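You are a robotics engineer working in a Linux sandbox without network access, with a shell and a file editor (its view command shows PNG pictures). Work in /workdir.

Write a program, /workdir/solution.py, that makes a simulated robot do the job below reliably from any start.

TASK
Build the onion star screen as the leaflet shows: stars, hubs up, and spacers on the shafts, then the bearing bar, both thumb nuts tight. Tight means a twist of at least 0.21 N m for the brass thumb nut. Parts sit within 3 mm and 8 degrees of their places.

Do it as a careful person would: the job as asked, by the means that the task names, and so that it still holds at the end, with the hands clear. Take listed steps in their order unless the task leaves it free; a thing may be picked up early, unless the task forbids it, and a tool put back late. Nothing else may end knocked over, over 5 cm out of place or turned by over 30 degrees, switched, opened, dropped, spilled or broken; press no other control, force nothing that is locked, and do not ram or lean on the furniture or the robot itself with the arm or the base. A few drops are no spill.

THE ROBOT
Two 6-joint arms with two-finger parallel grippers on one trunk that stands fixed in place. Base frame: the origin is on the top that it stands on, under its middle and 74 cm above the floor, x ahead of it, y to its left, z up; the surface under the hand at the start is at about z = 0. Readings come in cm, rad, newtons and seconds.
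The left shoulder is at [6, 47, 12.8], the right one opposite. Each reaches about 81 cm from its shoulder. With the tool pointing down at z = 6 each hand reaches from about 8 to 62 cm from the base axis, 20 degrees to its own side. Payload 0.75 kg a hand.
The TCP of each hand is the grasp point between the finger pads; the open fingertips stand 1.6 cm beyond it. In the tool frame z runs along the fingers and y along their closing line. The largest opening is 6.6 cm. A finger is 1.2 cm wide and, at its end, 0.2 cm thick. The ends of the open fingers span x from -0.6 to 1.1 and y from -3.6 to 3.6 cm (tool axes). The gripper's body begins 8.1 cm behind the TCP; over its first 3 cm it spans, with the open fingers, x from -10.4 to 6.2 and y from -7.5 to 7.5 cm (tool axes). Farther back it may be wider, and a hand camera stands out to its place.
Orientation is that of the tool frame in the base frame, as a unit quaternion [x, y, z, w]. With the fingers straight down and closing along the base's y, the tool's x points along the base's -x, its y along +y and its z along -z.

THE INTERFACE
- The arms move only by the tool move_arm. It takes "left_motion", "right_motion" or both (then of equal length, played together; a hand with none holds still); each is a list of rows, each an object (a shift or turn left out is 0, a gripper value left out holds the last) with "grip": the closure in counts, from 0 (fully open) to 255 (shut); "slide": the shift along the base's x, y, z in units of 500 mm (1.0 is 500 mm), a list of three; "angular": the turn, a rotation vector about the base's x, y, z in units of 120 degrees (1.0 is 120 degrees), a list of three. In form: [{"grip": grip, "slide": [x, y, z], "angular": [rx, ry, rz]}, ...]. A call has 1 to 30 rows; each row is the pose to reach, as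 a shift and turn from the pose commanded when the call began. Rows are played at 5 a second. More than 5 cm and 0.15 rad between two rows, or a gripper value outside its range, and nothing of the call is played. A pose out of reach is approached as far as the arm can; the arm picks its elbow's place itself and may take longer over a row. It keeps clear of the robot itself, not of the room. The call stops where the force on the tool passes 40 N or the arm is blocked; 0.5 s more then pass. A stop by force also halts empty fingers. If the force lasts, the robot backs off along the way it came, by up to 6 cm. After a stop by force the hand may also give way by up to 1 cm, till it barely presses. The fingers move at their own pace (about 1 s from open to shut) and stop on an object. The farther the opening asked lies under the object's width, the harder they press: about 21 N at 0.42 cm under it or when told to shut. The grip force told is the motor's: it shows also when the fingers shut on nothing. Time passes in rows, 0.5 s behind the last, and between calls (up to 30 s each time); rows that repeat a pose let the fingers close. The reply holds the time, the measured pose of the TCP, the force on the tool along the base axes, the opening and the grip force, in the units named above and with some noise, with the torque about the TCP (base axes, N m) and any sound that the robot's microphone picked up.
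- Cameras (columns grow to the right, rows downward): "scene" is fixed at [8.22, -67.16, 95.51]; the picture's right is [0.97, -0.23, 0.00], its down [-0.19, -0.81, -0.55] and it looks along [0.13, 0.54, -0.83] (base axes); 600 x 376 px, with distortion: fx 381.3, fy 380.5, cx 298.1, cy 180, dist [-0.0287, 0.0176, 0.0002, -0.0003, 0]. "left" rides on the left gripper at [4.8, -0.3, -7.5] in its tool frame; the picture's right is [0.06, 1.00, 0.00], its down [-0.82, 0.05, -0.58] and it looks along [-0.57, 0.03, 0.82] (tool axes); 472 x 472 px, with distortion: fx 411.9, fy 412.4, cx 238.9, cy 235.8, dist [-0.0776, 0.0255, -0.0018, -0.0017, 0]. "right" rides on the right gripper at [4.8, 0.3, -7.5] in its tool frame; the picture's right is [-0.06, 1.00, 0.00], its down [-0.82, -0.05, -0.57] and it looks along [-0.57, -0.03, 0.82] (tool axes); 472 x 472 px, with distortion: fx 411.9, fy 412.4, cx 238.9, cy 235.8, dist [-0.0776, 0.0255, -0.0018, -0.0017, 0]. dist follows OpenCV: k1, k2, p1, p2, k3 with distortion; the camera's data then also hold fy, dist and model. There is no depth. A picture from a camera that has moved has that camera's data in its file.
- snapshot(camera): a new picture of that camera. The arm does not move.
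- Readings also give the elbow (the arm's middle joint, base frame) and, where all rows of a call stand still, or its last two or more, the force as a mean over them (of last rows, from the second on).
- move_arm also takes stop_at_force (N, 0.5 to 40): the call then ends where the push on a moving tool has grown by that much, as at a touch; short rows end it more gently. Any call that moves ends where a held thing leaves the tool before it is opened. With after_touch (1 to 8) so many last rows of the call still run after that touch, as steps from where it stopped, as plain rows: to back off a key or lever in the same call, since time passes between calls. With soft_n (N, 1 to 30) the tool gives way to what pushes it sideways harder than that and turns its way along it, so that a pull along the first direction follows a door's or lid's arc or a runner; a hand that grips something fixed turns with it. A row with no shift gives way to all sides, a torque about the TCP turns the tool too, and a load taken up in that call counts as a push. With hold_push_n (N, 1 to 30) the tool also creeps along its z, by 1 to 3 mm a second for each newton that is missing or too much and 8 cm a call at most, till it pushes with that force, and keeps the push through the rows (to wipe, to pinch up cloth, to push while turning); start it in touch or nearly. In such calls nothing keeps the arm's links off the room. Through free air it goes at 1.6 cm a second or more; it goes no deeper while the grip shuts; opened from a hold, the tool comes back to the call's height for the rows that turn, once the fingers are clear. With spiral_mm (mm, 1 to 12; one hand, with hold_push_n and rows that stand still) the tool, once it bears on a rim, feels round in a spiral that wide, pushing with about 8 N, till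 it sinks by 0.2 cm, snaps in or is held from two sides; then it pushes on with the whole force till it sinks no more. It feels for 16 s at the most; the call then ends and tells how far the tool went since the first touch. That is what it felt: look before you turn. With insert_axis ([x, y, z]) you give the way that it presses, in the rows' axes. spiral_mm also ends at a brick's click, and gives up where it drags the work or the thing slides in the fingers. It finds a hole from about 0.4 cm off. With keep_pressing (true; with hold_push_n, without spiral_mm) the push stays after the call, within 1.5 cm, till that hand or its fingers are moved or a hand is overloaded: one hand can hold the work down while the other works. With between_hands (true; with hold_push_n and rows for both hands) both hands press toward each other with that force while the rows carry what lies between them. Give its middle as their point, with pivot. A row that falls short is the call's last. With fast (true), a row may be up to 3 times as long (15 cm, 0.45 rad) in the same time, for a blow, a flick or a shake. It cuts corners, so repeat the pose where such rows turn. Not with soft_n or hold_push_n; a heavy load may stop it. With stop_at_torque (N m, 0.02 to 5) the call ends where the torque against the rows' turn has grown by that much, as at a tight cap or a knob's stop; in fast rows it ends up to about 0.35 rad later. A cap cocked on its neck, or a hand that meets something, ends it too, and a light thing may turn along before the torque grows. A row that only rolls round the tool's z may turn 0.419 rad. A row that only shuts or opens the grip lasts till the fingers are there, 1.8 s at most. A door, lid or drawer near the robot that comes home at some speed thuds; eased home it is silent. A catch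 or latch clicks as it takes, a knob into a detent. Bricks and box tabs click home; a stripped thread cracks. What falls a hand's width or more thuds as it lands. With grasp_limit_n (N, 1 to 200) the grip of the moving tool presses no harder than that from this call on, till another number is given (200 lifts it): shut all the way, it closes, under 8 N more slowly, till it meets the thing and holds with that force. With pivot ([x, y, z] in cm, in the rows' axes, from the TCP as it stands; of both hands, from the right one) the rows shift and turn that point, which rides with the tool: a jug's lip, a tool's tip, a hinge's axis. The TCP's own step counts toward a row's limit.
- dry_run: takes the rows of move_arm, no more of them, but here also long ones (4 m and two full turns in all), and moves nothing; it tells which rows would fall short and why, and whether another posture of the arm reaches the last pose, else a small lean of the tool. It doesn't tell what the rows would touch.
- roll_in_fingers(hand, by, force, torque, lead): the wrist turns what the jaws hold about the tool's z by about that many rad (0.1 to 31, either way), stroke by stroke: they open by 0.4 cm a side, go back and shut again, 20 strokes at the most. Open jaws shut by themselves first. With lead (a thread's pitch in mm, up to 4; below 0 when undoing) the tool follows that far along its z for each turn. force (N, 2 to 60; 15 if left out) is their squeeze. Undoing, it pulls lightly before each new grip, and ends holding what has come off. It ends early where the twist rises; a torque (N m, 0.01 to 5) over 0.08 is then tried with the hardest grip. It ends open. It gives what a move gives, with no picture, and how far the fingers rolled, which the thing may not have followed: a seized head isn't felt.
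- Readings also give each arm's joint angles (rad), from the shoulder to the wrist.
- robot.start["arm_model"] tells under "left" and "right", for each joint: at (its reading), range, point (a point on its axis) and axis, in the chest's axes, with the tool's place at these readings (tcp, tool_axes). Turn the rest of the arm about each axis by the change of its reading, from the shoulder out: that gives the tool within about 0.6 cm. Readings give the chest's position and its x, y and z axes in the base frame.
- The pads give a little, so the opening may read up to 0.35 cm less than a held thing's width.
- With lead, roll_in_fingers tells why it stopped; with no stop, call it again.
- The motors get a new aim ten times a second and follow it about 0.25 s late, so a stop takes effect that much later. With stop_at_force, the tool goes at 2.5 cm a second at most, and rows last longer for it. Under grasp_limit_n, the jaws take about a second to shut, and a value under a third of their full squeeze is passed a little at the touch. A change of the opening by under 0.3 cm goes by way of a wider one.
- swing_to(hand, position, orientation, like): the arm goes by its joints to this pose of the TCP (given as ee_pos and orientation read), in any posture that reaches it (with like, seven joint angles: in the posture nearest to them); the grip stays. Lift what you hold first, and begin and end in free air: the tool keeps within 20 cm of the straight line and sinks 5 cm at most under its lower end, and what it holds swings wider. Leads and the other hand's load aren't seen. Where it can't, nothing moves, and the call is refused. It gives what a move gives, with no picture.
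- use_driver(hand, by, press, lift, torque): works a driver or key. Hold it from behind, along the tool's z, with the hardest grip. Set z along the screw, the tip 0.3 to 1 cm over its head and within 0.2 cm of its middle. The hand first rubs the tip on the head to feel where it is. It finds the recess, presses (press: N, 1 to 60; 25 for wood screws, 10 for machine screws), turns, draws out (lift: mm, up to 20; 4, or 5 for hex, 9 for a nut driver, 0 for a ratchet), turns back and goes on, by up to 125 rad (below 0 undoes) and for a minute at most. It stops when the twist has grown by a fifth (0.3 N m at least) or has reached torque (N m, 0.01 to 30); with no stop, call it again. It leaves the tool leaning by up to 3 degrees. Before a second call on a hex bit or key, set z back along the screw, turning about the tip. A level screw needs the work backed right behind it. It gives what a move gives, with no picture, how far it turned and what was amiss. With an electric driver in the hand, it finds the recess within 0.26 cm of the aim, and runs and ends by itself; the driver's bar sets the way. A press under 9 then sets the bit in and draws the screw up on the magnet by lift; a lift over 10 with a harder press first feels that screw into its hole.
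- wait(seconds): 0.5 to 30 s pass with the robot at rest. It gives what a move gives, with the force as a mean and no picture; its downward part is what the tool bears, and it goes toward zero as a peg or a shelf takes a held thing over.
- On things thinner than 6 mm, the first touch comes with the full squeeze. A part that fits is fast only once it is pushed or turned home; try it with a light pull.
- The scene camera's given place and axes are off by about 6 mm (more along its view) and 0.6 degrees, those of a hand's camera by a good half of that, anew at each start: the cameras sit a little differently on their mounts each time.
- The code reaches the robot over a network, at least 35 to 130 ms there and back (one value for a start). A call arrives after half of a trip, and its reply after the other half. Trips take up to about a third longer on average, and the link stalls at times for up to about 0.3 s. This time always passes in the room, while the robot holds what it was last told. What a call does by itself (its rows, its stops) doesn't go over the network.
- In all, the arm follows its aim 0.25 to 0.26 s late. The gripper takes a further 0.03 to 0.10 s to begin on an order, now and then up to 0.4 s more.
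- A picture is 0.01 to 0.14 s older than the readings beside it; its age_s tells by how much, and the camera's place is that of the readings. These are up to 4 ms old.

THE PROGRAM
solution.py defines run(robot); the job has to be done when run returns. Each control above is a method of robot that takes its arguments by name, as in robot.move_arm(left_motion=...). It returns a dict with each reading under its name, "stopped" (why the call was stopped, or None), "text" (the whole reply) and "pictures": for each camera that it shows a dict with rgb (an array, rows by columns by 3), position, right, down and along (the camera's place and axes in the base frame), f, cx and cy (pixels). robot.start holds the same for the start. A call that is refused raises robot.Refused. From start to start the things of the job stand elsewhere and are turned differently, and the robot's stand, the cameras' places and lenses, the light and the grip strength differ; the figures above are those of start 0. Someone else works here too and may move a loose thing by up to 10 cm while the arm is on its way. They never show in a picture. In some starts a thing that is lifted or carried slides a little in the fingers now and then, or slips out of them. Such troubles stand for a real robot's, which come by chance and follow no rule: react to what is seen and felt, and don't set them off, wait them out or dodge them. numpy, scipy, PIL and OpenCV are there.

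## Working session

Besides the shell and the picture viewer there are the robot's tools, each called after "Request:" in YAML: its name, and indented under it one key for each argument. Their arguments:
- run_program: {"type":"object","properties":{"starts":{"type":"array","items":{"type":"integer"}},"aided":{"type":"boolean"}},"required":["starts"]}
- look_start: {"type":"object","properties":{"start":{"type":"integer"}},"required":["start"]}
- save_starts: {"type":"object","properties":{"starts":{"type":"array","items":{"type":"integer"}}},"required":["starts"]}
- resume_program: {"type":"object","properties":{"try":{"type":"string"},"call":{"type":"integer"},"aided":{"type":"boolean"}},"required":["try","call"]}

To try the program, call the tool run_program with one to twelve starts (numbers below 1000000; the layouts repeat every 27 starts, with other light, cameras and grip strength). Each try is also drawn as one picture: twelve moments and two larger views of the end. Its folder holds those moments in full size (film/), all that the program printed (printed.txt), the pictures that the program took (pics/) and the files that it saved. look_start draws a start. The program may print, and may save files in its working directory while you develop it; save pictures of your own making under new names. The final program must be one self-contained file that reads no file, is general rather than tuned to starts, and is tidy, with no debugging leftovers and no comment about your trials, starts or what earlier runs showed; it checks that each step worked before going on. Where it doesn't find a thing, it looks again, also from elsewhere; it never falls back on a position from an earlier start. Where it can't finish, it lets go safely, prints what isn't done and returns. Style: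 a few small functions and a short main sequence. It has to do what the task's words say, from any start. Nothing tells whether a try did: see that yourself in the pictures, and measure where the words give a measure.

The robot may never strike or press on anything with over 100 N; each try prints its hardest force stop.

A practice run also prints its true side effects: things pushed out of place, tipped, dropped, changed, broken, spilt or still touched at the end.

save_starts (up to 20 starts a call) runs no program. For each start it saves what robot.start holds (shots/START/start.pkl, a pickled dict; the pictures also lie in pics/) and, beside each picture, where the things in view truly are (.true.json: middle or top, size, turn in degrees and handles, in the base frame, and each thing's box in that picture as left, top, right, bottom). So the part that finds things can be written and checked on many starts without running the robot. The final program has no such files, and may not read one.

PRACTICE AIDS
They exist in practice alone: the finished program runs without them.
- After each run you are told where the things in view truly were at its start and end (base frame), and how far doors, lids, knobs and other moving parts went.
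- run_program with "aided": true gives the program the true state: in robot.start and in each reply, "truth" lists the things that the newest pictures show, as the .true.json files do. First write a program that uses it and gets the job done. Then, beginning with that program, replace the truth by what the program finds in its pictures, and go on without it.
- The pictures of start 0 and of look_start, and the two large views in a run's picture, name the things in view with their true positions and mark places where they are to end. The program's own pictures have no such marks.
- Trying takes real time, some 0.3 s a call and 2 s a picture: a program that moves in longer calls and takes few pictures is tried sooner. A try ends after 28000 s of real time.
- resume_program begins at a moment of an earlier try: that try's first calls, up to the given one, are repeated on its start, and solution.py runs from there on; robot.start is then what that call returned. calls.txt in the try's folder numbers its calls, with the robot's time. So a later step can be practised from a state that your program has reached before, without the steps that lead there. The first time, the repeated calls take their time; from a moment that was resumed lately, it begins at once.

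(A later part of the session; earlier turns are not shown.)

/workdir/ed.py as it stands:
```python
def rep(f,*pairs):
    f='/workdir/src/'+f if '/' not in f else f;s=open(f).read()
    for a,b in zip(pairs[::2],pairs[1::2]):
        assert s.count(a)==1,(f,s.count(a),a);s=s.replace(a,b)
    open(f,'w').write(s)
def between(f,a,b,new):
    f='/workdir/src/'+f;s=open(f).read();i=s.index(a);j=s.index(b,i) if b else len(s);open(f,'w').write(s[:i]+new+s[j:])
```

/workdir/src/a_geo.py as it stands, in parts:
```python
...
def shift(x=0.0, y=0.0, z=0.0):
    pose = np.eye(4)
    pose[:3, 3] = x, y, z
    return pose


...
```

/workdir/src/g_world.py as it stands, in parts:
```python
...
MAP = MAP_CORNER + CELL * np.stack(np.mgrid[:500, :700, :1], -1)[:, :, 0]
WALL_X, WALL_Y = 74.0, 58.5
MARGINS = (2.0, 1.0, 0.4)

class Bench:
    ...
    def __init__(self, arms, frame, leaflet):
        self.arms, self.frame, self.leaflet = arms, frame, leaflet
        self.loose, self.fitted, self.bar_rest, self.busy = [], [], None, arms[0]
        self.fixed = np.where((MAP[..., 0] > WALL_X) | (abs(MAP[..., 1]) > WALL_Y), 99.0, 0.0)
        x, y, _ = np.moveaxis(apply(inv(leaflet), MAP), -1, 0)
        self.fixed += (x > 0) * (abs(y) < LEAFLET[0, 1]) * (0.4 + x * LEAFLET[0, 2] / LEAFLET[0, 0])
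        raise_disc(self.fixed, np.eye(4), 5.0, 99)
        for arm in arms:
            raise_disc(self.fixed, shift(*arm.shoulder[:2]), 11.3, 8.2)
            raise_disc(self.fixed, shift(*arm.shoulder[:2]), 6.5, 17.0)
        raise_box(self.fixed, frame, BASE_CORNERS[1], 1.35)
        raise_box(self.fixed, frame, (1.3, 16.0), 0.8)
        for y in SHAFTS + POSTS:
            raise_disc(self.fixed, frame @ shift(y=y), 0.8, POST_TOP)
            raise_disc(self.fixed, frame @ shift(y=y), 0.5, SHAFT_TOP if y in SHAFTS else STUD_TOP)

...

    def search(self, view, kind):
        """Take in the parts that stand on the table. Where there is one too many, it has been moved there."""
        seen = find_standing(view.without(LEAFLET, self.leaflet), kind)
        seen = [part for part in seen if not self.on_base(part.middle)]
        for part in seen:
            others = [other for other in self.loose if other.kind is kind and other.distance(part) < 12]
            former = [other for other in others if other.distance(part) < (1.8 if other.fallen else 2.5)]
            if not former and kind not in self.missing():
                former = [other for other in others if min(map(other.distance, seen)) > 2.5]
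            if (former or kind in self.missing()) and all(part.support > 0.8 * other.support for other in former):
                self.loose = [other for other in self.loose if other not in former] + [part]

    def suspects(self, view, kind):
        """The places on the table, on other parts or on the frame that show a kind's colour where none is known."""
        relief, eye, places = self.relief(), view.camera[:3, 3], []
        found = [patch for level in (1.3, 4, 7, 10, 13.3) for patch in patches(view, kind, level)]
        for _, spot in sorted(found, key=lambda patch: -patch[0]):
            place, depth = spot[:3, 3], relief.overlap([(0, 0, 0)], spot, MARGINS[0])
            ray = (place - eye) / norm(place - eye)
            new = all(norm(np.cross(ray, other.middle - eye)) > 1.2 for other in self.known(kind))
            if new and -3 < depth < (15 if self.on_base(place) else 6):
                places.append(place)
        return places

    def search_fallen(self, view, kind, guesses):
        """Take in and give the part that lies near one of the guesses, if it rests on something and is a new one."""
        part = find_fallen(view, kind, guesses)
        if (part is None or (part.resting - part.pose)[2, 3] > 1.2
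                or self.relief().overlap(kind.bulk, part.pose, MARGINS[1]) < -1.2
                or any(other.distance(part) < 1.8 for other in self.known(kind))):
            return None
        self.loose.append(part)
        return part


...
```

Request:
run_program:
  starts: [0,3,6,9,14,25]

```text
start 0: the program ran to its end; ended at 3033 s after 860 calls; force stops 0; side effects: none; picture: runs/036_start0/film.png
truly, at the start (base frame, cm): cleaning star middle [13.8, 24.6, 1.1], turned 81.0 degrees; hex spacer middle [38.9, -20.4, 1.1], turned 113.0 degrees; cleaning star middle [9.7, -13.1, 1.1], turned 162.0 degrees; hex spacer middle [23.1, -5.9, 1.1], turned 88.0 degrees; cleaning star middle [30.4, 19.3, 1.1], turned -176.0 degrees; hex spacer middle [42.6, -12.5, 1.1], turned -20.0 degrees; cleaning star middle [47.2, -47.1, 1.1], turned -90.0 degrees; hex spacer middle [48.2, -11.1, 1.1], turned -115.0 degrees; cleaning star middle [14.0, 4.1, 1.1], turned 159.0 degrees; hex spacer middle [57.5, 27.0, 1.1], turned -88.0 degrees; cleaning star middle [35.0, -45.3, 1.1], turned -33.0 degrees; hex spacer middle [47.2, -29.2, 1.1], turned 58.0 degrees; cleaning star middle [27.0, -28.5, 1.1], turned 58.0 degrees; hex spacer middle [39.3, -1.6, 1.1], turned -29.0 degrees; cleaning star middle [32.9, 34.0, 1.1], turned 151.0 degrees; bearing bar middle [48.8, 21.7, 1.8], turned -90.0 degrees
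truly, at the end (base frame, cm): cleaning star middle [32.5, -0.1, 7.3], turned -150.0 degrees; cleaning star middle [32.5, -11.9, 11.6], turned 150.0 degrees; cleaning star middle [32.5, -6.0, 5.1], turned 150.0 degrees; cleaning star middle [32.5, -11.9, 2.9], turned -30.0 degrees; cleaning star middle [32.5, -0.1, 11.6], turned 149.0 degrees; cleaning star middle [32.5, -6.0, 9.4], turned 30.0 degrees; cleaning star middle [32.5, -11.9, 7.3], turned 90.0 degrees; cleaning star middle [32.5, -0.1, 2.9], turned 90.0 degrees; bearing bar middle [32.4, -5.9, 13.4], turned -90.0 degrees; brass thumb nut middle [32.5, 5.8, 14.6], turned 36.0 degrees; brass thumb nut middle [32.5, -17.8, 14.6], turned 120.0 degrees; wooden rest middle [48.8, 21.7, 0.7], turned -90.0 degrees
Try GHOST 175 spacer [-6.4 22.7  2.1] True
Try GHOST 178 spacer [ -4.4 -42.    7.7] True
ALL DONE

start 3: the program ran to its end; ended at 3148 s after 870 calls; force stops 0; side effects: none; picture: runs/036_start3/film.png
truly, at the start (base frame, cm): cleaning star middle [15.1, 31.1, 1.1], turned -48.0 degrees; hex spacer middle [40.8, -23.1, 1.1], turned -42.0 degrees; cleaning star middle [20.6, -34.1, 1.1], turned -116.0 degrees; hex spacer middle [40.1, -6.9, 1.1], turned -138.0 degrees; cleaning star middle [37.4, 15.2, 1.1], turned -79.0 degrees; hex spacer middle [28.4, 10.4, 1.1], turned -67.0 degrees; cleaning star middle [48.3, -42.2, 1.1], turned -166.0 degrees; hex spacer middle [58.8, -31.2, 1.1], turned -83.0 degrees; cleaning star middle [9.9, 12.7, 1.1], turned -116.0 degrees; hex spacer middle [43.0, -17.6, 1.1], turned -75.0 degrees; cleaning star middle [33.7, -41.3, 1.1], turned -161.0 degrees; hex spacer middle [40.5, 6.3, 1.1], turned -7.0 degrees; cleaning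 star middle [20.5, -16.0, 1.1], turned 166.0 degrees; hex spacer middle [50.1, -18.1, 1.1], turned 80.0 degrees; cleaning star middle [30.4, 31.7, 1.1], turned 105.0 degrees; bearing bar middle [48.4, 18.2, 1.8], turned -91.0 degrees
truly, at the end (base frame, cm): cleaning star middle [32.5, -0.1, 7.3], turned 92.0 degrees; cleaning star middle [32.5, -6.0, 5.1], turned -90.0 degrees; cleaning star middle [32.5, -0.1, 11.6], turned -95.0 degrees; cleaning star middle [32.5, -6.0, 9.4], turned -91.0 degrees; cleaning star middle [32.5, -12.0, 11.6], turned 150.0 degrees; cleaning star middle [32.5, -0.1, 2.9], turned 90.0 degrees; bearing bar middle [32.4, -6.0, 13.4], turned -90.0 degrees; brass thumb nut middle [32.5, 5.8, 14.6], turned -2.0 degrees; wooden rest middle [48.4, 18.2, 0.7], turned -91.0 degrees
Try GHOST 205 spacer [-6.4 32.4  1.8] True
ALL DONE

start 6: the program ran to its end; ended at 3025 s after 870 calls; force stops 0; side effects: none; picture: runs/036_start6/film.png
truly, at the start (base frame, cm): cleaning star middle [17.5, 35.5, 1.1], turned 74.0 degrees; hex spacer middle [45.5, -6.4, 1.1], turned 44.0 degrees; cleaning star middle [23.8, -24.5, 1.1], turned -175.0 degrees; hex spacer middle [11.8, -4.0, 1.1], turned 180.0 degrees; cleaning star middle [37.7, 23.9, 1.1], turned -100.0 degrees; hex spacer middle [50.0, -38.0, 1.1], turned -135.0 degrees; cleaning star middle [51.2, -46.5, 1.1], turned -84.0 degrees; hex spacer middle [40.3, -21.2, 1.1], turned -120.0 degrees; cleaning star middle [13.9, 10.6, 1.1], turned 168.0 degrees; hex spacer middle [26.4, 2.1, 1.1], turned -164.0 degrees; cleaning star middle [36.6, -46.0, 1.1], turned 105.0 degrees; hex spacer middle [37.7, 11.8, 1.1], turned -44.0 degrees; cleaning star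 middle [40.9, -30.0, 1.1], turned 175.0 degrees; hex spacer middle [48.9, -20.6, 1.1], turned -48.0 degrees; cleaning star middle [35.6, 38.2, 1.1], turned -25.0 degrees; bearing bar middle [48.1, 19.5, 1.8], turned -87.0 degrees
truly, at the end (base frame, cm): cleaning star middle [32.5, -0.1, 7.3], turned -30.0 degrees; cleaning star middle [32.5, -11.9, 11.6], turned -150.0 degrees; hex spacer middle [32.5, -0.1, 9.4], turned 150.0 degrees; cleaning star middle [32.5, -6.0, 5.1], turned -150.0 degrees; cleaning star middle [32.5, -11.9, 2.9], turned -30.0 degrees; cleaning star middle [32.5, -0.1, 11.6], turned 149.0 degrees; hex spacer middle [32.5, -6.0, 2.9], turned 150.0 degrees; cleaning star middle [32.5, -6.0, 9.4], turned 152.0 degrees; cleaning star middle [32.5, -11.9, 7.3], turned -151.0 degrees; cleaning star middle [32.5, -0.1, 2.9], turned -90.0 degrees; bearing bar middle [32.4, -5.9, 13.4], turned -90.0 degrees; brass thumb nut middle [32.5, -17.8, 14.6], turned 58.0 degrees; brass thumb nut middle [32.5, 5.8, 14.6], turned -102.0 degrees; wooden rest middle [48.1, 19.5, 0.7], turned -87.0 degrees
ALL DONE

start 9: the program ran to its end; ended at 3151 s after 876 calls; force stops 0; side effects: none; picture: runs/036_start9/film.png
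truly, at the start (base frame, cm): cleaning star middle [24.9, 49.4, 1.1], turned -17.0 degrees; hex spacer middle [18.9, 13.4, 1.1], turned 12.0 degrees; cleaning star middle [17.6, 0.2, 1.1], turned 101.0 degrees; hex spacer middle [47.7, -15.1, 1.1], turned -8.0 degrees; cleaning star middle [38.4, 31.8, 1.1], turned -49.0 degrees; hex spacer middle [43.1, 10.4, 1.1], turned -173.0 degrees; cleaning star middle [10.1, -34.1, 1.1], turned 13.0 degrees; hex spacer middle [40.4, 2.0, 1.1], turned -173.0 degrees; cleaning star middle [19.9, 28.9, 1.1], turned -60.0 degrees; hex spacer middle [61.8, 33.9, 1.1], turned 35.0 degrees; cleaning star middle [34.9, -26.7, 1.1], turned 125.0 degrees; hex spacer middle [35.8, 20.4, 1.1], turned 88.0 degrees; cleaning star middle [29.1, -14.8, 1.1], turned 87.0 degrees; hex spacer middle [39.1, -5.7, 1.1], turned -129.0 degrees; cleaning star middle [39.0, 46.9, 1.1], turned -160.0 degrees; bearing bar middle [49.5, 29.5, 1.8], turned -90.0 degrees
truly, at the end (base frame, cm): cleaning star middle [32.5, 9.9, 2.9], turned -90.0 degrees; cleaning star middle [32.5, -1.9, 11.6], turned 90.0 degrees; cleaning star middle [32.5, 4.0, 5.1], turned -90.0 degrees; cleaning star middle [32.5, -1.9, 7.3], turned -150.0 degrees; hex spacer middle [32.5, 4.0, 2.9], turned 90.0 degrees; cleaning star middle [32.5, 9.9, 11.6], turned 30.0 degrees; hex spacer middle [32.5, 9.9, 9.4], turned -31.0 degrees; cleaning star middle [32.5, 4.0, 9.4], turned 150.0 degrees; cleaning star middle [32.5, -1.9, 2.9], turned 30.0 degrees; cleaning star middle [32.5, 9.9, 7.3], turned 149.0 degrees; bearing bar middle [32.6, 4.1, 13.4], turned -90.0 degrees; brass thumb nut middle [32.5, 15.8, 14.6], turned 95.0 degrees; brass thumb nut middle [32.5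, -7.8, 14.6], turned -24.0 degrees; wooden rest middle [49.5, 29.5, 0.7], turned -90.0 degrees
Try GHOST 178 spacer [-5.8 27.3  2.1] True
ALL DONE

start 14: the program ran to its end; ended at 3325 s after 888 calls; force stops 0; side effects: none; picture: runs/036_start14/film.png
truly, at the start (base frame, cm): cleaning star middle [7.9, 32.3, 1.1], turned 120.0 degrees; hex spacer middle [13.9, 22.1, 1.1], turned -120.0 degrees; cleaning star middle [14.7, -24.4, 1.1], turned -86.0 degrees; hex spacer middle [13.4, -0.8, 1.1], turned -67.0 degrees; cleaning star middle [38.4, 12.2, 1.1], turned -45.0 degrees; hex spacer middle [24.9, -24.0, 1.1], turned 100.0 degrees; cleaning star middle [40.0, -35.6, 1.1], turned 72.0 degrees; hex spacer middle [49.1, -42.9, 1.1], turned 6.0 degrees; cleaning star middle [23.3, 12.2, 1.1], turned -178.0 degrees; hex spacer middle [40.5, -3.1, 1.1], turned -7.0 degrees; cleaning star middle [17.4, -37.1, 1.1], turned 93.0 degrees; hex spacer middle [20.2, -11.8, 1.1], turned 32.0 degrees; cleaning star middle [44.7, -24.2, 1.1], turned -167.0 degrees; hex spacer middle [50.5, -4.5, 1.1], turned -93.0 degrees; cleaning star middle [60.8, 27.4, 1.1], turned 77.0 degrees; bearing bar middle [49.5, 19.5, 1.8], turned -90.0 degrees
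truly, at the end (base frame, cm): cleaning star middle [32.5, -0.1, 2.9], turned -30.0 degrees; hex spacer middle [32.5, -0.1, 9.4], turned -90.0 degrees; cleaning star middle [32.5, -6.0, 5.1], turned -30.0 degrees; cleaning star middle [32.5, -11.9, 2.9], turned 91.0 degrees; cleaning star middle [32.5, -0.1, 11.6], turned -149.0 degrees; hex spacer middle [32.5, -6.0, 2.9], turned 30.0 degrees; cleaning star middle [32.5, -6.0, 9.4], turned 91.0 degrees; cleaning star middle [32.5, -11.9, 11.6], turned -150.0 degrees; cleaning star middle [32.5, -0.1, 7.3], turned 91.0 degrees; bearing bar middle [32.4, -6.0, 13.4], turned -90.0 degrees; brass thumb nut middle [32.5, 5.8, 14.6], turned -4.0 degrees; wooden rest middle [49.5, 19.5, 0.7], turned -90.0 degrees
Try GHOST 155 thumb nut [ 55.6 -33.7   0.7] False
Try GHOST 156 thumb nut [ 55.6 -33.6   0.7] False
Try GHOST 157 thumb nut [ 55.7 -33.5   0.6] False
Try GHOST 171 thumb nut [ 56.  -33.6   0.6] False
Try GHOST 178 thumb nut [ 55.6 -33.6   0.8] False
Try GHOST 181 thumb nut [ 55.9 -33.5   0.7] False
Try GHOST 185 spacer [-5.8 28.7  2.2] True
Trying again: the thumb nut isn't as it was.
ALL DONE

start 25: the program ran to its end; ended at 3060 s after 887 calls; force stops 0; side effects: none; picture: runs/036_start25/film.png
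truly, at the start (base frame, cm): cleaning star middle [34.1, 26.4, 1.1], turned 64.0 degrees; hex spacer middle [43.9, -8.1, 1.1], turned -162.0 degrees; cleaning star middle [47.5, -49.7, 1.1], turned -31.0 degrees; hex spacer middle [42.2, 2.2, 1.1], turned 63.0 degrees; cleaning star middle [37.1, 14.8, 1.1], turned -8.0 degrees; hex spacer middle [22.6, -8.3, 1.1], turned -36.0 degrees; cleaning star middle [54.3, -35.5, 1.1], turned -160.0 degrees; hex spacer middle [28.3, -24.4, 1.1], turned -48.0 degrees; cleaning star middle [15.3, 4.7, 1.1], turned -11.0 degrees; hex spacer middle [25.6, 6.4, 1.1], turned -137.0 degrees; cleaning star middle [19.5, -36.2, 1.1], turned -85.0 degrees; hex spacer middle [14.4, -23.1, 1.1], turned 128.0 degrees; cleaning star middle [39.2, -27.9, 1.1], turned 56.0 degrees; hex spacer middle [50.1, -20.0, 1.1], turned 155.0 degrees; cleaning star middle [37.7, 40.7, 1.1], turned 113.0 degrees; bearing bar middle [49.5, 19.5, 1.8], turned -90.0 degrees
truly, at the end (base frame, cm): cleaning star middle [32.5, -0.1, 7.3], turned 31.0 degrees; cleaning star middle [32.5, -11.9, 2.9], turned 30.0 degrees; cleaning star middle [32.5, -6.0, 5.1], turned -29.0 degrees; cleaning star middle [32.5, -11.9, 7.3], turned -90.0 degrees; cleaning star middle [32.5, -0.1, 11.6], turned -30.0 degrees; cleaning star middle [32.5, -6.0, 9.4], turned -90.0 degrees; cleaning star middle [32.5, -11.9, 11.6], turned 90.0 degrees; cleaning star middle [32.5, -0.1, 2.9], turned 90.0 degrees; bearing bar middle [32.4, -5.9, 13.4], turned -90.0 degrees; brass thumb nut middle [32.5, -17.8, 14.6], turned -22.0 degrees; brass thumb nut middle [32.5, 5.8, 14.6], turned -4.0 degrees; wooden rest middle [49.5, 19.5, 0.7], turned -90.0 degrees
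Try GHOST 188 spacer [-6.1 -8.7  1.3] True
Try GHOST 199 spacer [ 13.4 -47.3  12.6] True
ALL DONE
```

```bash
cd /workdir && export OMP_NUM_THREADS=1 && python - <<'E'
from ed import *
rep('g_world.py','''WALL_X, WALL_Y = 74.0, 58.5
''','''TABLE_EDGE, WALL_X, WALL_Y, ARM_FOOT = -2.5, 74.0, 58.5, 11.3
''','shift(*arm.shoulder[:2]), 11.3, 8.2)','shift(*arm.shoulder[:2]), ARM_FOOT, 8.2)',
'''    def search(self, view, kind):''','''    def over_table(self, place):
        return place[0] > TABLE_EDGE and all(norm((place - arm.shoulder)[:2]) > ARM_FOOT for arm in self.arms)

    def search(self, view, kind):''',
'''            if new and -3 < depth''','''            if new and self.over_table(place) and -3 < depth''',
'''        if (part is None or (part.resting - part.pose)[2, 3] > 1.2
''','''        if (part is None or not self.over_table(part.middle) or (part.resting - part.pose)[2, 3] > 1.2
''')
E
grep "thumb nut.* from\|ghost trouble" runs/036_start14/log.txt | sort | uniq -c; grep -h "ghost trouble" runs/036*/log.txt | sort | uniq -c; grep -h "suspect" runs/036*/log.txt | cut -c1-70 | head -60; grep -h -A1 " start \|lagging" runs/036*/log.txt | grep -v "CHECK\|--"; grep -h -A2 " start " runs/036*/log.txt | grep "nut \["
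```

```text
      1 == thumb nut [-11.8  13.8] from [ 15.2 -24.2   1.2] 0  t 2560.7
      1 == thumb nut [-11.8  13.8] from [ 55.6 -33.7   0.7] 0  t 2870.4
      1 == thumb nut [11.8 13.8] from [ 45.2 -11.9   0.7] 0 VIA [18. -4.] t 3072.0
      1 == thumb nut [11.8 13.8] from [17.9 -3.8  0.6] 0  t 3106.5
      2 ghost trouble the spacer isn't as it was
      9 ghost trouble there is no free way for the arm
     13 ghost trouble the spacer isn't as it was
     32 ghost trouble there is no free way for the arm
  [172] suspect [-5.91, 12.47, 2.05] 81.83 0.66
  [174] suspect [-5.65, 24.94, 1.78] 70.4 0.68
  [177] suspect [-4.56, -40.87, 6.92] 60.53 0.7
  [184] suspect [14.41, -48.8, 13.78] 85.5 0.62
  [175] suspect [-5.38, -10.56, 2.45] 42.49 0.74
  [184] suspect [-5.11, 25.95, 1.88] 71.9 0.68
  [187] suspect [-5.74, -9.74, 1.69] 36.78 0.74
  [195] suspect [-5.04, -40.5, 7.79] 59.8 0.69
  [198] suspect [14.58, -47.14, 10.89] 77.21 0.61
  [192] suspect [-4.78, -40.05, 8.19] 57.66 0.69
  [195] suspect [14.44, -49.26, 14.16] 86.27 0.67
  [204] suspect [-5.75, 29.91, 1.37] 68.7 0.69
  [173] suspect [-5.4, 13.17, 2.27] 83.64 0.64
  [177] suspect [-5.35, 25.15, 1.82] 85.3 0.72
  [35] lagging 0.32 [1.4, 2.7, 4.3]
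  [35] sink 11.87 [-0.03, -0.04, 0.01, 0.4, 0.2, 0.3] [-0.1, 2.2, 3.3] 3.4
  [41] lagging 0.11 [0.0, 0.6, 3.1]
  [41] sink 11.87 [-0.06, 0.04, 0.11, 0.1, 0.1, -0.2] [0.0, 0.6, 3.1] 3.0
  [47] lagging 0.71 [2.1, -3.2, 4.8]
  [47] sink 4.44 [0.01, 0.03, 0.03, -0.1, -0.8, -0.3] [1.8, -2.9, 4.4] 1.9
  [53] lagging 0.3 [0.6, 1.5, 3.6]
  [53] sink 11.87 [-0.03, -0.05, 0.05, -0.1, -0.3, -0.0] [0.7, 1.7, 4.1] 3.0
  [59] lagging 0.26 [9.1, 14.1, 3.6]
  [59] sink 11.87 [-0.01, -0.08, -0.01, -0.1, -0.5, 0.1] [3.7, 5.5, 4.1] 3.5
  [59] lagging 0.96 [3.4, 5.0, 5.0]
  [59] sink 5.78 [-0.01, -0.06, 0.19, 0.1, -1.3, -0.1] [2.8, 3.8, 5.1] 3.3
  [65] lagging 1.06 [3.7, -4.3, 5.7]
  [65] sink 6.4 [0.05, -0.0, 0.08, -1.4, -0.5, 0.7] [2.6, -5.0, 6.0] 3.1
  [71] lagging 0.42 [0.5, 1.3, 3.0]
  [71] sink 11.87 [-0.02, -0.03, 0.13, -0.2, -0.3, -0.3] [1.2, 2.3, 2.8] 3.5
  [71] lagging 0.66 [1.5, 3.4, 4.8]
  [71] sink 6.21 [-0.0, -0.03, 0.05, -0.2, -1.0, -0.2] [1.5, 3.2, 4.7] 3.3
  [77] lagging 0.2 [0.5, 1.6, 3.2]
  [77] sink 11.87 [-0.07, -0.01, 0.2, -0.0, -0.1, 0.2] [0.5, 1.6, 3.2] 3.3
  [89] lagging 0.21 [2.4, 1.6, 4.1]
  [89] sink 11.87 [-0.06, 0.01, 0.0, -0.0, -0.1, 0.1] [2.3, 3.5, 4.6] 3.5
  [95] lagging 0.19 [0.9, -3.5, 1.9]
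  [95] sink 11.87 [0.02, -0.01, 0.19, 0.0, -0.5, -0.0] [0.9, -3.5, 1.9] 1.9
  [95] lagging 0.76 [2.1, -4.4, 4.0]
  [95] sink 8.41 [0.05, 0.04, -0.01, 0.1, -1.1, 0.3] [1.7, -2.8, 7.0] 3.5
  [101] lagging 0.38 [0.8, 2.1, 4.2]
  [101] sink 11.87 [-0.04, -0.06, -0.02, -0.2, 0.2, 0.3] [-0.9, -0.9, 5.7] 2.1
  [107] lagging 0.45 [1.0, 2.5, 3.1]
  [107] sink 11.87 [-0.08, -0.01, 0.05, -0.3, -0.6, -0.1] [2.3, 4.3, 4.5] 3.5
  [107] lagging 0.63 [3.0, 3.1, 5.1]
  [107] sink 10.61 [-0.03, -0.01, 0.18, -0.2, -0.6, -0.2] [3.1, 3.0, 4.2] 3.5
  [198] lagging 0.24 [1.1, 0.7, 3.1]
  [198] sink 14.67 [-0.04, 0.02, -0.03, -0.1, -0.2, -0.2] [1.4, 1.1, 3.4] 3.5
  [198] start 14.45 [3.8, 4.8, 5.5]
  [217] lagging 0.25 [7.4, -11.1, 2.2]
  [217] sink 14.67 [0.08, -0.01, -0.06, -0.3, -0.2, -0.3] [6.8, -10.9, 4.0] 2.1
  [217] start 14.47 [-0.1, -1.1, 13.6]
  [35] lagging 0.12 [1.1, 1.4, 3.9]
  [35] sink 11.87 [0.0, 0.03, 0.12, 0.1, -0.4, -0.2] [1.1, 1.4, 3.9] 3.5
  [41] lagging 0.41 [0.3, 0.3, 5.1]
  [41] sink 11.87 [-0.06, -0.04, -0.03, 0.1, -0.2, -0.1] [0.9, 1.2, 3.8] 3.2
  [53] lagging 0.27 [1.2, 0.9, 3.5]
  [53] sink 11.87 [-0.01, -0.01, -0.09, -0.2, -0.6, -0.0] [-0.1, 0.5, 2.6] 2.9
  [59] lagging 0.54 [3.7, -5.5, 4.5]
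  [59] sink 4.98 [0.04, -0.02, 0.0, -0.6, 0.6, 0.1] [2.7, -4.9, 3.9] 3.5
  [65] lagging 0.7 [1.3, -3.8, 4.3]
  [65] sink 6.22 [0.05, -0.02, 0.16, -1.0, 0.5, -0.3] [-2.1, 3.1, 4.1] 3.5
  [71] lagging 0.3 [-0.4, 0.0, 5.3]
  [71] sink 11.87 [-0.03, -0.01, 0.02, -0.1, -0.5, -0.1] [1.7, 1.6, 4.4] 3.3
  [83] lagging 0.58 [1.4, -3.2, 4.5]
  [83] sink 6.21 [0.05, 0.03, 0.03, -0.9, 0.7, 0.2] [0.6, -3.3, 4.6] 3.4
  [95] lagging 0.17 [0.3, 0.7, 3.8]
  [95] sink 11.87 [0.04, 0.01, 0.17, 0.1, -0.0, -0.2] [0.3, 0.7, 3.8] 2.9
  [101] lagging 0.67 [3.9, 7.0, 5.1]
  [101] sink 8.41 [-0.01, 0.0, 0.11, 1.3, -1.0, 0.1] [1.4, 4.4, 7.6] 3.5
  [107] lagging 0.52 [1.3, 0.5, 2.9]
  [107] sink 11.87 [-0.02, -0.0, 0.12, 0.5, -0.3, 0.3] [0.2, 1.2, 4.2] 2.7
  [107] lagging 0.53 [0.6, 0.1, 3.5]
  [107] sink 10.61 [-0.03, -0.01, 0.11, 0.5, -0.3, 0.4] [1.2, 1.4, 3.5] 3.3
  [113] lagging 0.5 [-1.1, 0.7, 5.9]
  [113] sink 11.87 [0.19, 0.01, -0.16, 0.1, -0.2, 0.0] [-1.3, -1.0, 4.5] 3.0
  [113] lagging 0.95 [-3.4, -4.6, 15.4]
  [113] sink 10.61 [0.22, 0.02, 0.95, -0.0, -0.7, -0.1] [-3.4, -4.6, 15.4] 3.5
  [120] lagging 0.12 [1.5, -3.1, 3.3]
  [120] sink 11.87 [0.04, 0.07, 0.12, -0.4, 0.1, -0.1] [1.5, -3.1, 3.3] 2.7
  [212] start 14.44 [-2.4, -2.7, 3.9]
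  [232] lagging 0.16 [7.6, -11.2, 1.7]
  [232] sink 14.67 [-0.02, 0.06, 0.16, -0.1, -0.1, -0.0] [7.6, -11.2, 1.7] 2.4
  [232] start 14.44 [6.8, -9.7, 13.0]
  [35] lagging 0.17 [2.2, 1.7, 3.3]
  [35] sink 11.87 [-0.04, -0.02, 0.17, -0.0, 0.4, 0.1] [2.2, 1.7, 3.3] 2.6
  [35] lagging 0.66 [1.4, 2.3, 3.8]
  [35] sink 5.94 [0.02, -0.05, 0.03, 0.5, -0.3, 0.1] [1.4, 2.3, 3.8] 2.5
  [41] lagging 0.38 [-0.2, 1.2, 4.4]
  [41] sink 11.87 [-0.09, -0.07, 0.09, 0.2, -0.3, 0.1] [1.6, 0.9, 2.5] 3.4
  [41] lagging 0.59 [0.7, 2.8, 4.0]
  [41] sink 4.3 [-0.09, -0.02, 0.18, -0.1, -0.4, 0.1] [1.0, 2.0, 4.0] 3.5
  [47] lagging 0.74 [2.2, -2.4, 3.7]
  [47] sink 4.55 [-0.07, 0.07, 0.06, -0.7, -0.5, -0.3] [1.9, -2.0, 4.2] 2.8
  [53] lagging 0.42 [1.4, -0.2, 2.7]
  [53] sink 11.87 [0.07, -0.06, 0.15, 0.6, -0.5, -0.1] [2.5, 1.4, 5.0] 1.2
  [53] lagging 0.52 [2.2, 2.9, 3.2]
  [53] sink 5.63 [0.03, -0.08, 0.16, 0.7, -0.4, 0.3] [2.3, 3.9, 4.4] 3.5
  [59] lagging 0.79 [3.4, -2.9, 4.1]
  [59] sink 5.2 [-0.08, -0.02, -0.07, 0.1, -0.7, -0.1] [0.2, -0.7, 3.4] 1.0
  [65] lagging 0.84 [0.4, -2.0, 3.8]
  [65] sink 7.08 [0.0, 0.14, 0.19, -1.0, -0.7, -0.2] [1.5, -3.5, 4.2] 2.5
  [71] lagging 0.47 [0.7, 0.7, 3.2]
  [71] sink 11.87 [0.06, -0.03, 0.1, 0.4, -0.4, -0.1] [0.1, 0.6, 4.0] 3.3
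  [71] lagging 0.74 [0.6, 2.5, 3.6]
  [71] sink 6.51 [0.02, -0.03, -0.08, 0.6, -0.4, -0.3] [2.7, 3.2, 4.3] 3.5
  [77] lagging 0.12 [0.6, 0.4, 2.4]
  [77] sink 11.87 [-0.1, 0.09, 0.12, -0.1, -0.2, 0.0] [0.6, 0.4, 2.4] 2.8
  [83] lagging 0.67 [1.6, -3.1, 4.2]
  [83] sink 6.45 [-0.08, 0.15, 0.0, -0.7, -0.2, -0.2] [1.1, -2.7, 4.2] 2.3
  [95] lagging 0.28 [1.7, 3.1, 3.7]
  [95] sink 11.87 [-0.05, 0.02, -0.05, 0.0, -0.3, -0.0] [2.8, 3.9, 2.7] 1.7
  [95] lagging 0.53 [2.0, 2.7, 4.2]
  [95] sink 8.41 [-0.02, -0.02, 0.02, 0.1, -0.8, 0.1] [1.2, 2.3, 4.6] 3.4
  [101] lagging 0.4 [-0.5, 1.5, 6.2]
  [101] sink 11.87 [0.01, -0.04, -0.2, 0.3, -0.2, 0.1] [-1.0, -1.3, 2.0] 2.4
  [107] lagging 0.1 [0.8, 0.4, 3.9]
  [107] sink 11.87 [-0.0, 0.02, 0.1, -0.2, 0.1, 0.3] [0.8, 0.4, 3.9] 2.7
  [113] lagging 0.18 [0.6, 0.3, 3.2]
  [113] sink 11.87 [0.09, -0.01, 0.18, 0.2, 0.0, -0.1] [0.6, 0.3, 3.2] 1.0
  [131] lagging 0.17 [0.5, -1.6, 3.1]
  [131] sink 14.67 [0.04, 0.06, 0.17, -0.1, 0.0, -0.0] [0.5, -1.6, 3.1] 2.2
  [131] start 14.42 [-1.7, 0.0, 1.7]
  [225] start 14.42 [11.1, -15.2, 0.8]
  [35] lagging 0.1 [4.2, 8.1, 4.1]
  [35] sink 11.87 [-0.04, 0.02, 0.1, 0.1, -0.1, 0.3] [4.2, 8.1, 4.1] 2.9
  [35] lagging 0.74 [3.6, 5.5, 4.4]
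  [35] sink 5.5 [0.03, 0.01, 0.02, 0.0, -0.9, 0.2] [2.4, 4.9, 5.4] 3.5
  [47] lagging 0.8 [2.2, -3.5, 5.1]
  [47] sink 5.01 [-0.03, 0.04, 0.1, -1.2, -0.6, -0.0] [1.8, -3.7, 4.9] 1.0
  [53] lagging 0.28 [1.0, -3.2, 0.7]
  [53] sink 11.87 [0.03, -0.0, -0.12, -0.5, 0.4, 0.2] [-3.2, 5.1, -4.6] 3.0
  [53] lagging 0.9 [3.3, -6.5, 4.2]
  [53] sink 9.05 [0.01, -0.03, 0.18, -1.2, 0.9, 0.4] [3.8, -9.1, 4.3] 3.4
  [65] lagging 0.51 [1.5, -3.1, 2.5]
  [65] sink 11.87 [0.02, 0.06, 0.16, -0.5, -0.3, 0.2] [0.7, -1.8, 3.1] 2.7
  [65] lagging 0.93 [0.9, -1.7, 4.0]
  [65] sink 7.67 [0.01, 0.06, 0.12, -1.1, -0.7, -0.1] [2.1, -2.7, 5.0] 2.4
  [71] lagging 0.36 [3.0, 4.2, 3.8]
  [71] sink 11.87 [-0.01, -0.0, 0.1, 0.0, -0.5, 0.1] [1.6, 2.3, 4.2] 2.9
  [71] lagging 0.59 [1.7, 3.2, 5.0]
  [71] sink 6.21 [0.01, -0.01, 0.15, -0.1, -0.7, -0.1] [1.8, 3.0, 3.7] 3.5
  [83] lagging 0.16 [2.0, -3.1, 3.2]
  [83] sink 11.87 [0.06, -0.07, 0.16, 0.1, 0.1, -0.3] [2.0, -3.1, 3.2] 3.5
  [89] lagging 0.26 [0.9, 3.0, 3.7]
  [89] sink 11.87 [0.01, -0.0, 0.05, -0.0, -0.1, -0.4] [1.3, 1.1, 4.1] 3.5
  [95] lagging 0.75 [3.0, 3.7, 4.5]
  [95] sink 8.41 [-0.02, -0.02, -0.0, 0.7, -0.5, -0.2] [2.9, 4.5, 4.4] 3.4
  [101] lagging 0.54 [1.4, 1.6, 3.7]
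  [101] sink 11.87 [-0.0, 0.03, 0.12, -0.5, -0.1, 0.0] [0.5, 1.8, 3.7] 3.5
  [101] lagging 0.51 [1.3, 2.0, 3.1]
  [101] sink 8.41 [-0.04, 0.05, 0.07, -0.7, -0.3, 0.0] [1.5, 0.9, 3.3] 3.5
  [107] lagging 0.24 [1.6, 1.8, 4.1]
  [107] sink 11.87 [-0.03, 0.01, -0.01, -0.0, -0.0, -0.1] [1.7, 1.1, 4.5] 3.5
  [119] lagging 0.1 [1.7, -3.0, 3.3]
  [119] sink 11.87 [0.02, 0.1, 0.1, -0.3, 0.0, -0.4] [1.7, -3.0, 3.3] 2.4
  [131] start 14.44 [1.2, -0.2, 2.8]
  [223] start 14.4 [6.3, -6.8, 2.1]
  [35] lagging 0.62 [0.7, 1.1, 3.6]
  [35] sink 11.87 [-0.01, 0.03, -0.19, 0.6, 0.3, -0.1] [0.7, 2.9, 2.0] 3.1
  [35] lagging 0.83 [1.6, 3.2, 4.2]
  [35] sink 5.2 [-0.04, -0.0, 0.01, 1.0, 0.4, 0.3] [0.7, 2.9, 4.5] 2.2
  [41] lagging 0.39 [0.9, 0.9, 3.5]
  [41] sink 11.87 [-0.08, 0.04, -0.05, 0.0, -0.2, 0.1] [1.0, 0.9, 3.3] 2.9
  [41] lagging 0.52 [2.4, 3.5, 4.2]
  [41] sink 4.46 [-0.06, 0.06, 0.03, 0.0, -0.3, 0.0] [2.0, 2.2, 4.6] 3.5
  [47] lagging 0.63 [0.9, -3.1, 5.2]
  [47] sink 4.54 [-0.08, 0.05, -0.03, -0.1, -0.9, -0.1] [2.6, -3.4, 3.5] 1.2
  [53] lagging 0.36 [1.0, 2.7, 5.3]
  [53] sink 11.87 [-0.01, 0.01, -0.11, 0.2, -0.4, 0.1] [0.4, 3.2, 3.8] 3.2
  [59] lagging 0.84 [2.5, -2.3, 4.5]
  [59] sink 6.71 [0.03, 0.0, 0.02, -1.1, 0.4, 0.4] [1.6, -2.1, 3.7] 3.0
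  [65] lagging 0.15 [0.7, -2.7, 3.4]
  [65] sink 11.87 [-0.06, 0.1, 0.15, -0.3, -0.1, -0.1] [0.7, -2.7, 3.4] 1.0
  [65] lagging 0.68 [1.5, -2.9, 3.9]
  [65] sink 8.11 [-0.07, 0.21, -0.21, -0.5, -0.3, 0.1] [1.4, -1.1, 4.0] 3.5
  [71] lagging 0.38 [1.7, 1.5, 2.9]
  [71] sink 11.87 [-0.03, 0.04, 0.07, -0.1, -0.7, -0.1] [1.0, 2.4, 3.7] 1.0
  [71] lagging 0.66 [2.9, 3.0, 4.7]
  [71] sink 6.65 [-0.0, 0.04, 0.08, -0.3, -1.2, 0.1] [3.1, 3.9, 6.1] 3.3
  [77] lagging 0.21 [1.5, 0.7, 3.0]
  [77] sink 11.87 [-0.05, -0.01, -0.05, 0.0, 0.2, -0.1] [1.0, 1.4, 2.8] 2.5
  [101] lagging 0.34 [1.8, 0.4, 8.6]
  [101] sink 11.87 [0.08, 0.05, 0.34, -0.1, -0.2, -0.0] [1.8, 0.4, 8.6] 2.7
  [102] lagging 0.5 [0.0, 0.5, 6.2]
  [102] sink 8.51 [-0.09, 0.07, -0.01, -0.1, -0.3, -0.4] [-1.6, -0.4, 5.5] 3.5
  [120] lagging 0.28 [1.7, 2.7, 4.1]
  [120] sink 11.87 [-0.06, -0.08, 0.03, 0.5, -0.2, -0.1] [0.7, 2.9, 2.7] 2.9
  [196] lagging 0.34 [0.9, -0.5, 1.8]
  [196] sink 14.67 [-0.06, -0.02, -0.12, 0.2, -0.1, -0.1] [1.9, 3.0, 3.1] 3.3
  [196] start 14.4 [-2.1, -1.7, 0.7]
  [219] lagging 0.16 [4.9, -8.4, 3.0]
  [219] sink 14.67 [0.04, 0.02, 0.16, -0.2, -0.1, 0.0] [4.9, -8.4, 3.0] 1.2
  [219] start 14.46 [7.9, -12.4, 2.9]
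  [38] lagging 0.3 [2.6, -3.1, 2.8]
  [38] sink 11.87 [0.01, -0.01, 0.07, 0.6, -0.0, -0.1] [0.8, -1.7, 2.7] 3.5
  [38] lagging 0.67 [2.8, -3.9, 4.0]
  [38] sink 6.34 [0.04, -0.01, -0.03, 1.4, -0.4, -0.2] [1.9, -3.9, 4.9] 3.5
  [50] lagging 0.15 [-0.5, 0.2, 4.0]
  [50] sink 11.87 [0.07, -0.01, 0.15, -0.1, -0.1, -0.3] [-0.5, 0.2, 4.0] 2.7
  [56] lagging 0.17 [8.2, 13.1, 3.4]
  [56] sink 11.87 [-0.04, 0.03, 0.17, -0.3, -0.1, 0.1] [8.2, 13.1, 3.4] 3.5
  [56] lagging 0.54 [6.2, 9.9, 4.1]
  [56] sink 6.1 [-0.05, 0.06, 0.06, -1.2, -0.4, 0.2] [6.7, 12.3, 3.7] 3.5
  [74] lagging 0.58 [1.1, -2.4, 2.4]
  [74] sink 11.87 [-0.0, -0.02, 0.03, -1.0, -0.7, 0.0] [3.5, -5.8, 4.5] 2.8
  [74] lagging 1.09 [3.8, -6.8, 5.1]
  [74] sink 6.46 [0.02, -0.07, 0.13, -1.3, -0.8, -0.2] [1.8, -4.8, 4.7] 3.5
  [80] lagging 0.19 [0.3, 0.3, 3.4]
  [80] sink 11.87 [0.09, 0.08, 0.19, -0.0, -0.1, -0.1] [0.3, 0.3, 3.4] 3.5
  [86] lagging 0.29 [1.3, -1.2, 4.1]
  [86] sink 11.87 [-0.05, 0.01, -0.04, -0.1, -0.2, -0.1] [0.6, -1.2, 3.7] 3.3
  [92] lagging 0.65 [0.3, 0.1, 3.8]
  [92] sink 11.87 [-0.01, -0.01, 0.12, -0.0, -0.6, -0.3] [3.0, 2.7, 4.1] 1.6
  [98] lagging 0.43 [2.0, 0.0, 4.3]
  [98] sink 11.87 [0.02, -0.08, 0.12, 0.5, -1.3, -0.1] [2.6, -2.7, 4.2] 2.2
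  [110] lagging 0.39 [0.2, -0.9, 3.4]
  [110] sink 11.87 [0.03, 0.01, -0.05, -0.3, -0.3, -0.0] [0.0, -0.9, 4.0] 2.7
  [122] lagging 0.36 [0.1, -0.1, 4.8]
  [122] sink 11.87 [0.07, 0.0, -0.1, -0.1, 0.4, 0.0] [2.1, -2.5, 2.2] 3.1
  [203] start 14.3 [7.4, 11.5, -3.2]
  [223] lagging 0.11 [1.0, -1.7, 3.2]
  [223] sink 14.67 [-0.0, 0.03, 0.11, 0.3, 0.0, -0.1] [1.0, -1.7, 3.2] 2.5
  [223] start 14.33 [6.7, -7.7, 7.7]
  [199] nut [-0.06, -0.01, 0.69, -0.0, 0.2, 15.7] 0.96
  [218] nut [-0.0, -0.04, 0.75, 0.2, -0.1, 11.2] 0.94
  [213] nut [-0.02, 0.04, 0.73, -0.1, 0.1, 6.3] 0.97
  [233] nut [0.02, -0.03, 0.68, 0.1, -0.0, 9.8] 0.94
  [132] nut [0.02, -0.02, 0.68, 0.1, 0.1, 5.8] 0.96
  [226] nut [0.03, 0.08, 0.51, -0.2, 0.1, -10.7] 0.9
  [132] nut [-0.0, 0.03, 0.69, -0.0, 0.0, -7.3] 0.96
  [224] nut [0.01, 0.01, 0.61, -0.1, -0.1, 7.4] 0.93
  [197] nut [-0.01, -0.01, 0.65, -0.1, 0.2, 2.2] 0.96
  [220] nut [-0.0, -0.01, 0.6, -0.1, -0.1, -3.1] 0.93
  [204] nut [0.04, -0.05, 0.5, 0.1, 0.1, 7.1] 0.97
  [224] nut [0.07, -0.0, 0.59, -0.1, 0.0, 15.5] 0.96
```

```bash
cd /workdir && export OMP_NUM_THREADS=1 && grep -B12 -A6 "lagging 0.95 " runs/036_start3/log.txt | cut -c1-140; python mar.py 036 2>&1 | tail -30
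```

```text
down xy           113 [0.01 0.02 0.04 0.1  0.18 0.23 0.26] 36_0:86 36_9:47
down z bar          6 [-0.05 -0.04 -0.03  0.03  0.04  0.05  0.05] 36_25:122 36_9:125
down z nut         17 [-0.15 -0.12 -0.06  0.03  0.1   0.15  0.16] 36_25:222 36_9:217
down z spacer      42 [-0.15 -0.11 -0.09  0.02  0.18  0.2   0.2 ] 36_14:92 36_14:32
down z star        48 [-0.29 -0.23 -0.15  0.03  0.13  0.16  0.17] 36_14:44 36_9:77
fallen              6 [0. 0. 0. 0. 0. 0. 0.] 36_0:30 36_0:30
found               6 [17.  17.1 17.5 18.  18.  18.  18. ] 36_9:30 36_0:30
hold sup bar       18 [0.7  0.7  0.72 0.78 0.94 0.94 0.94] 36_25:125 36_0:123
hold sup nut       36 [0.88 0.89 0.9  0.94 0.97 0.98 0.99] 36_3:131 36_9:223
hold sup spacer   126 [0.72 0.77 0.84 0.92 0.98 0.99 0.99] 36_0:52 36_6:93
hold sup star     144 [0.8  0.81 0.82 0.85 0.89 0.9  0.91] 36_6:64 36_3:75
hold tilt         324 [ 0.    0.    0.    0.14  0.45  0.98 10.6 ] 36_0:41 36_9:78
hold w bar         18 [3.97 3.97 3.97 3.99 4.   4.   4.  ] 36_0:123 36_14:124
hold w nut         36 [2.7  2.7  2.7  2.83 2.91 2.91 2.91] 36_3:129 36_0:196
hold w spacer     126 [2.81 2.81 2.81 2.84 2.89 2.9  2.9 ] 36_14:33 36_25:87
hold w star       144 [2.79 2.8  2.81 2.84 2.88 2.89 2.89] 36_6:64 36_9:78
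inspect bar         7 [0.67 0.67 0.68 0.74 0.78 0.79 0.79] 36_6:122 36_0:121
inspect nut        17 [0.72 0.75 0.82 0.85 0.87 0.88 0.88] 36_25:218 36_14:208
inspect spacer     42 [0.54 0.57 0.74 0.84 0.89 0.91 0.93] 36_9:58 36_14:55
inspect star       48 [0.61 0.62 0.68 0.74 0.77 0.79 0.79] 36_25:61 36_0:73
nut sup           157 [0.88 0.89 0.91 0.94 0.96 0.97 0.97] 36_25:239 36_0:210
pre sup           113 [0.81 0.86 0.88 0.94 0.98 0.99 0.99] 36_9:77 36_0:68
seated bar          6 [0.76 0.76 0.76 0.85 0.91 0.92 0.92] 36_14:127 36_3:126
seated spacer      42 [0.51 0.51 0.56 0.84 0.94 0.95 0.95] 36_6:36 36_14:96
seated star        48 [0.68 0.68 0.77 0.81 0.85 0.86 0.87] 36_25:84 36_6:42
seated z           96 [-0.23 -0.2  -0.17 -0.06  0.04  0.05  0.06] 36_3:96 36_14:115
settle n          371 [1. 1. 1. 1. 2. 5. 8.] 36_0:31 36_14:125
settle z          371 [-0.47 -0.33 -0.21  0.    0.2   0.35  0.38] 36_14:31 36_0:70
sink Fz           461 [-7.6  -2.08 -0.7   0.6   2.3   5.58 11.9 ] 36_3:53 36_14:113
wiggle star         2 [10.61 10.64 10.74 11.24 11.74 11.84 11.87] 36_14:113 36_6:101
```

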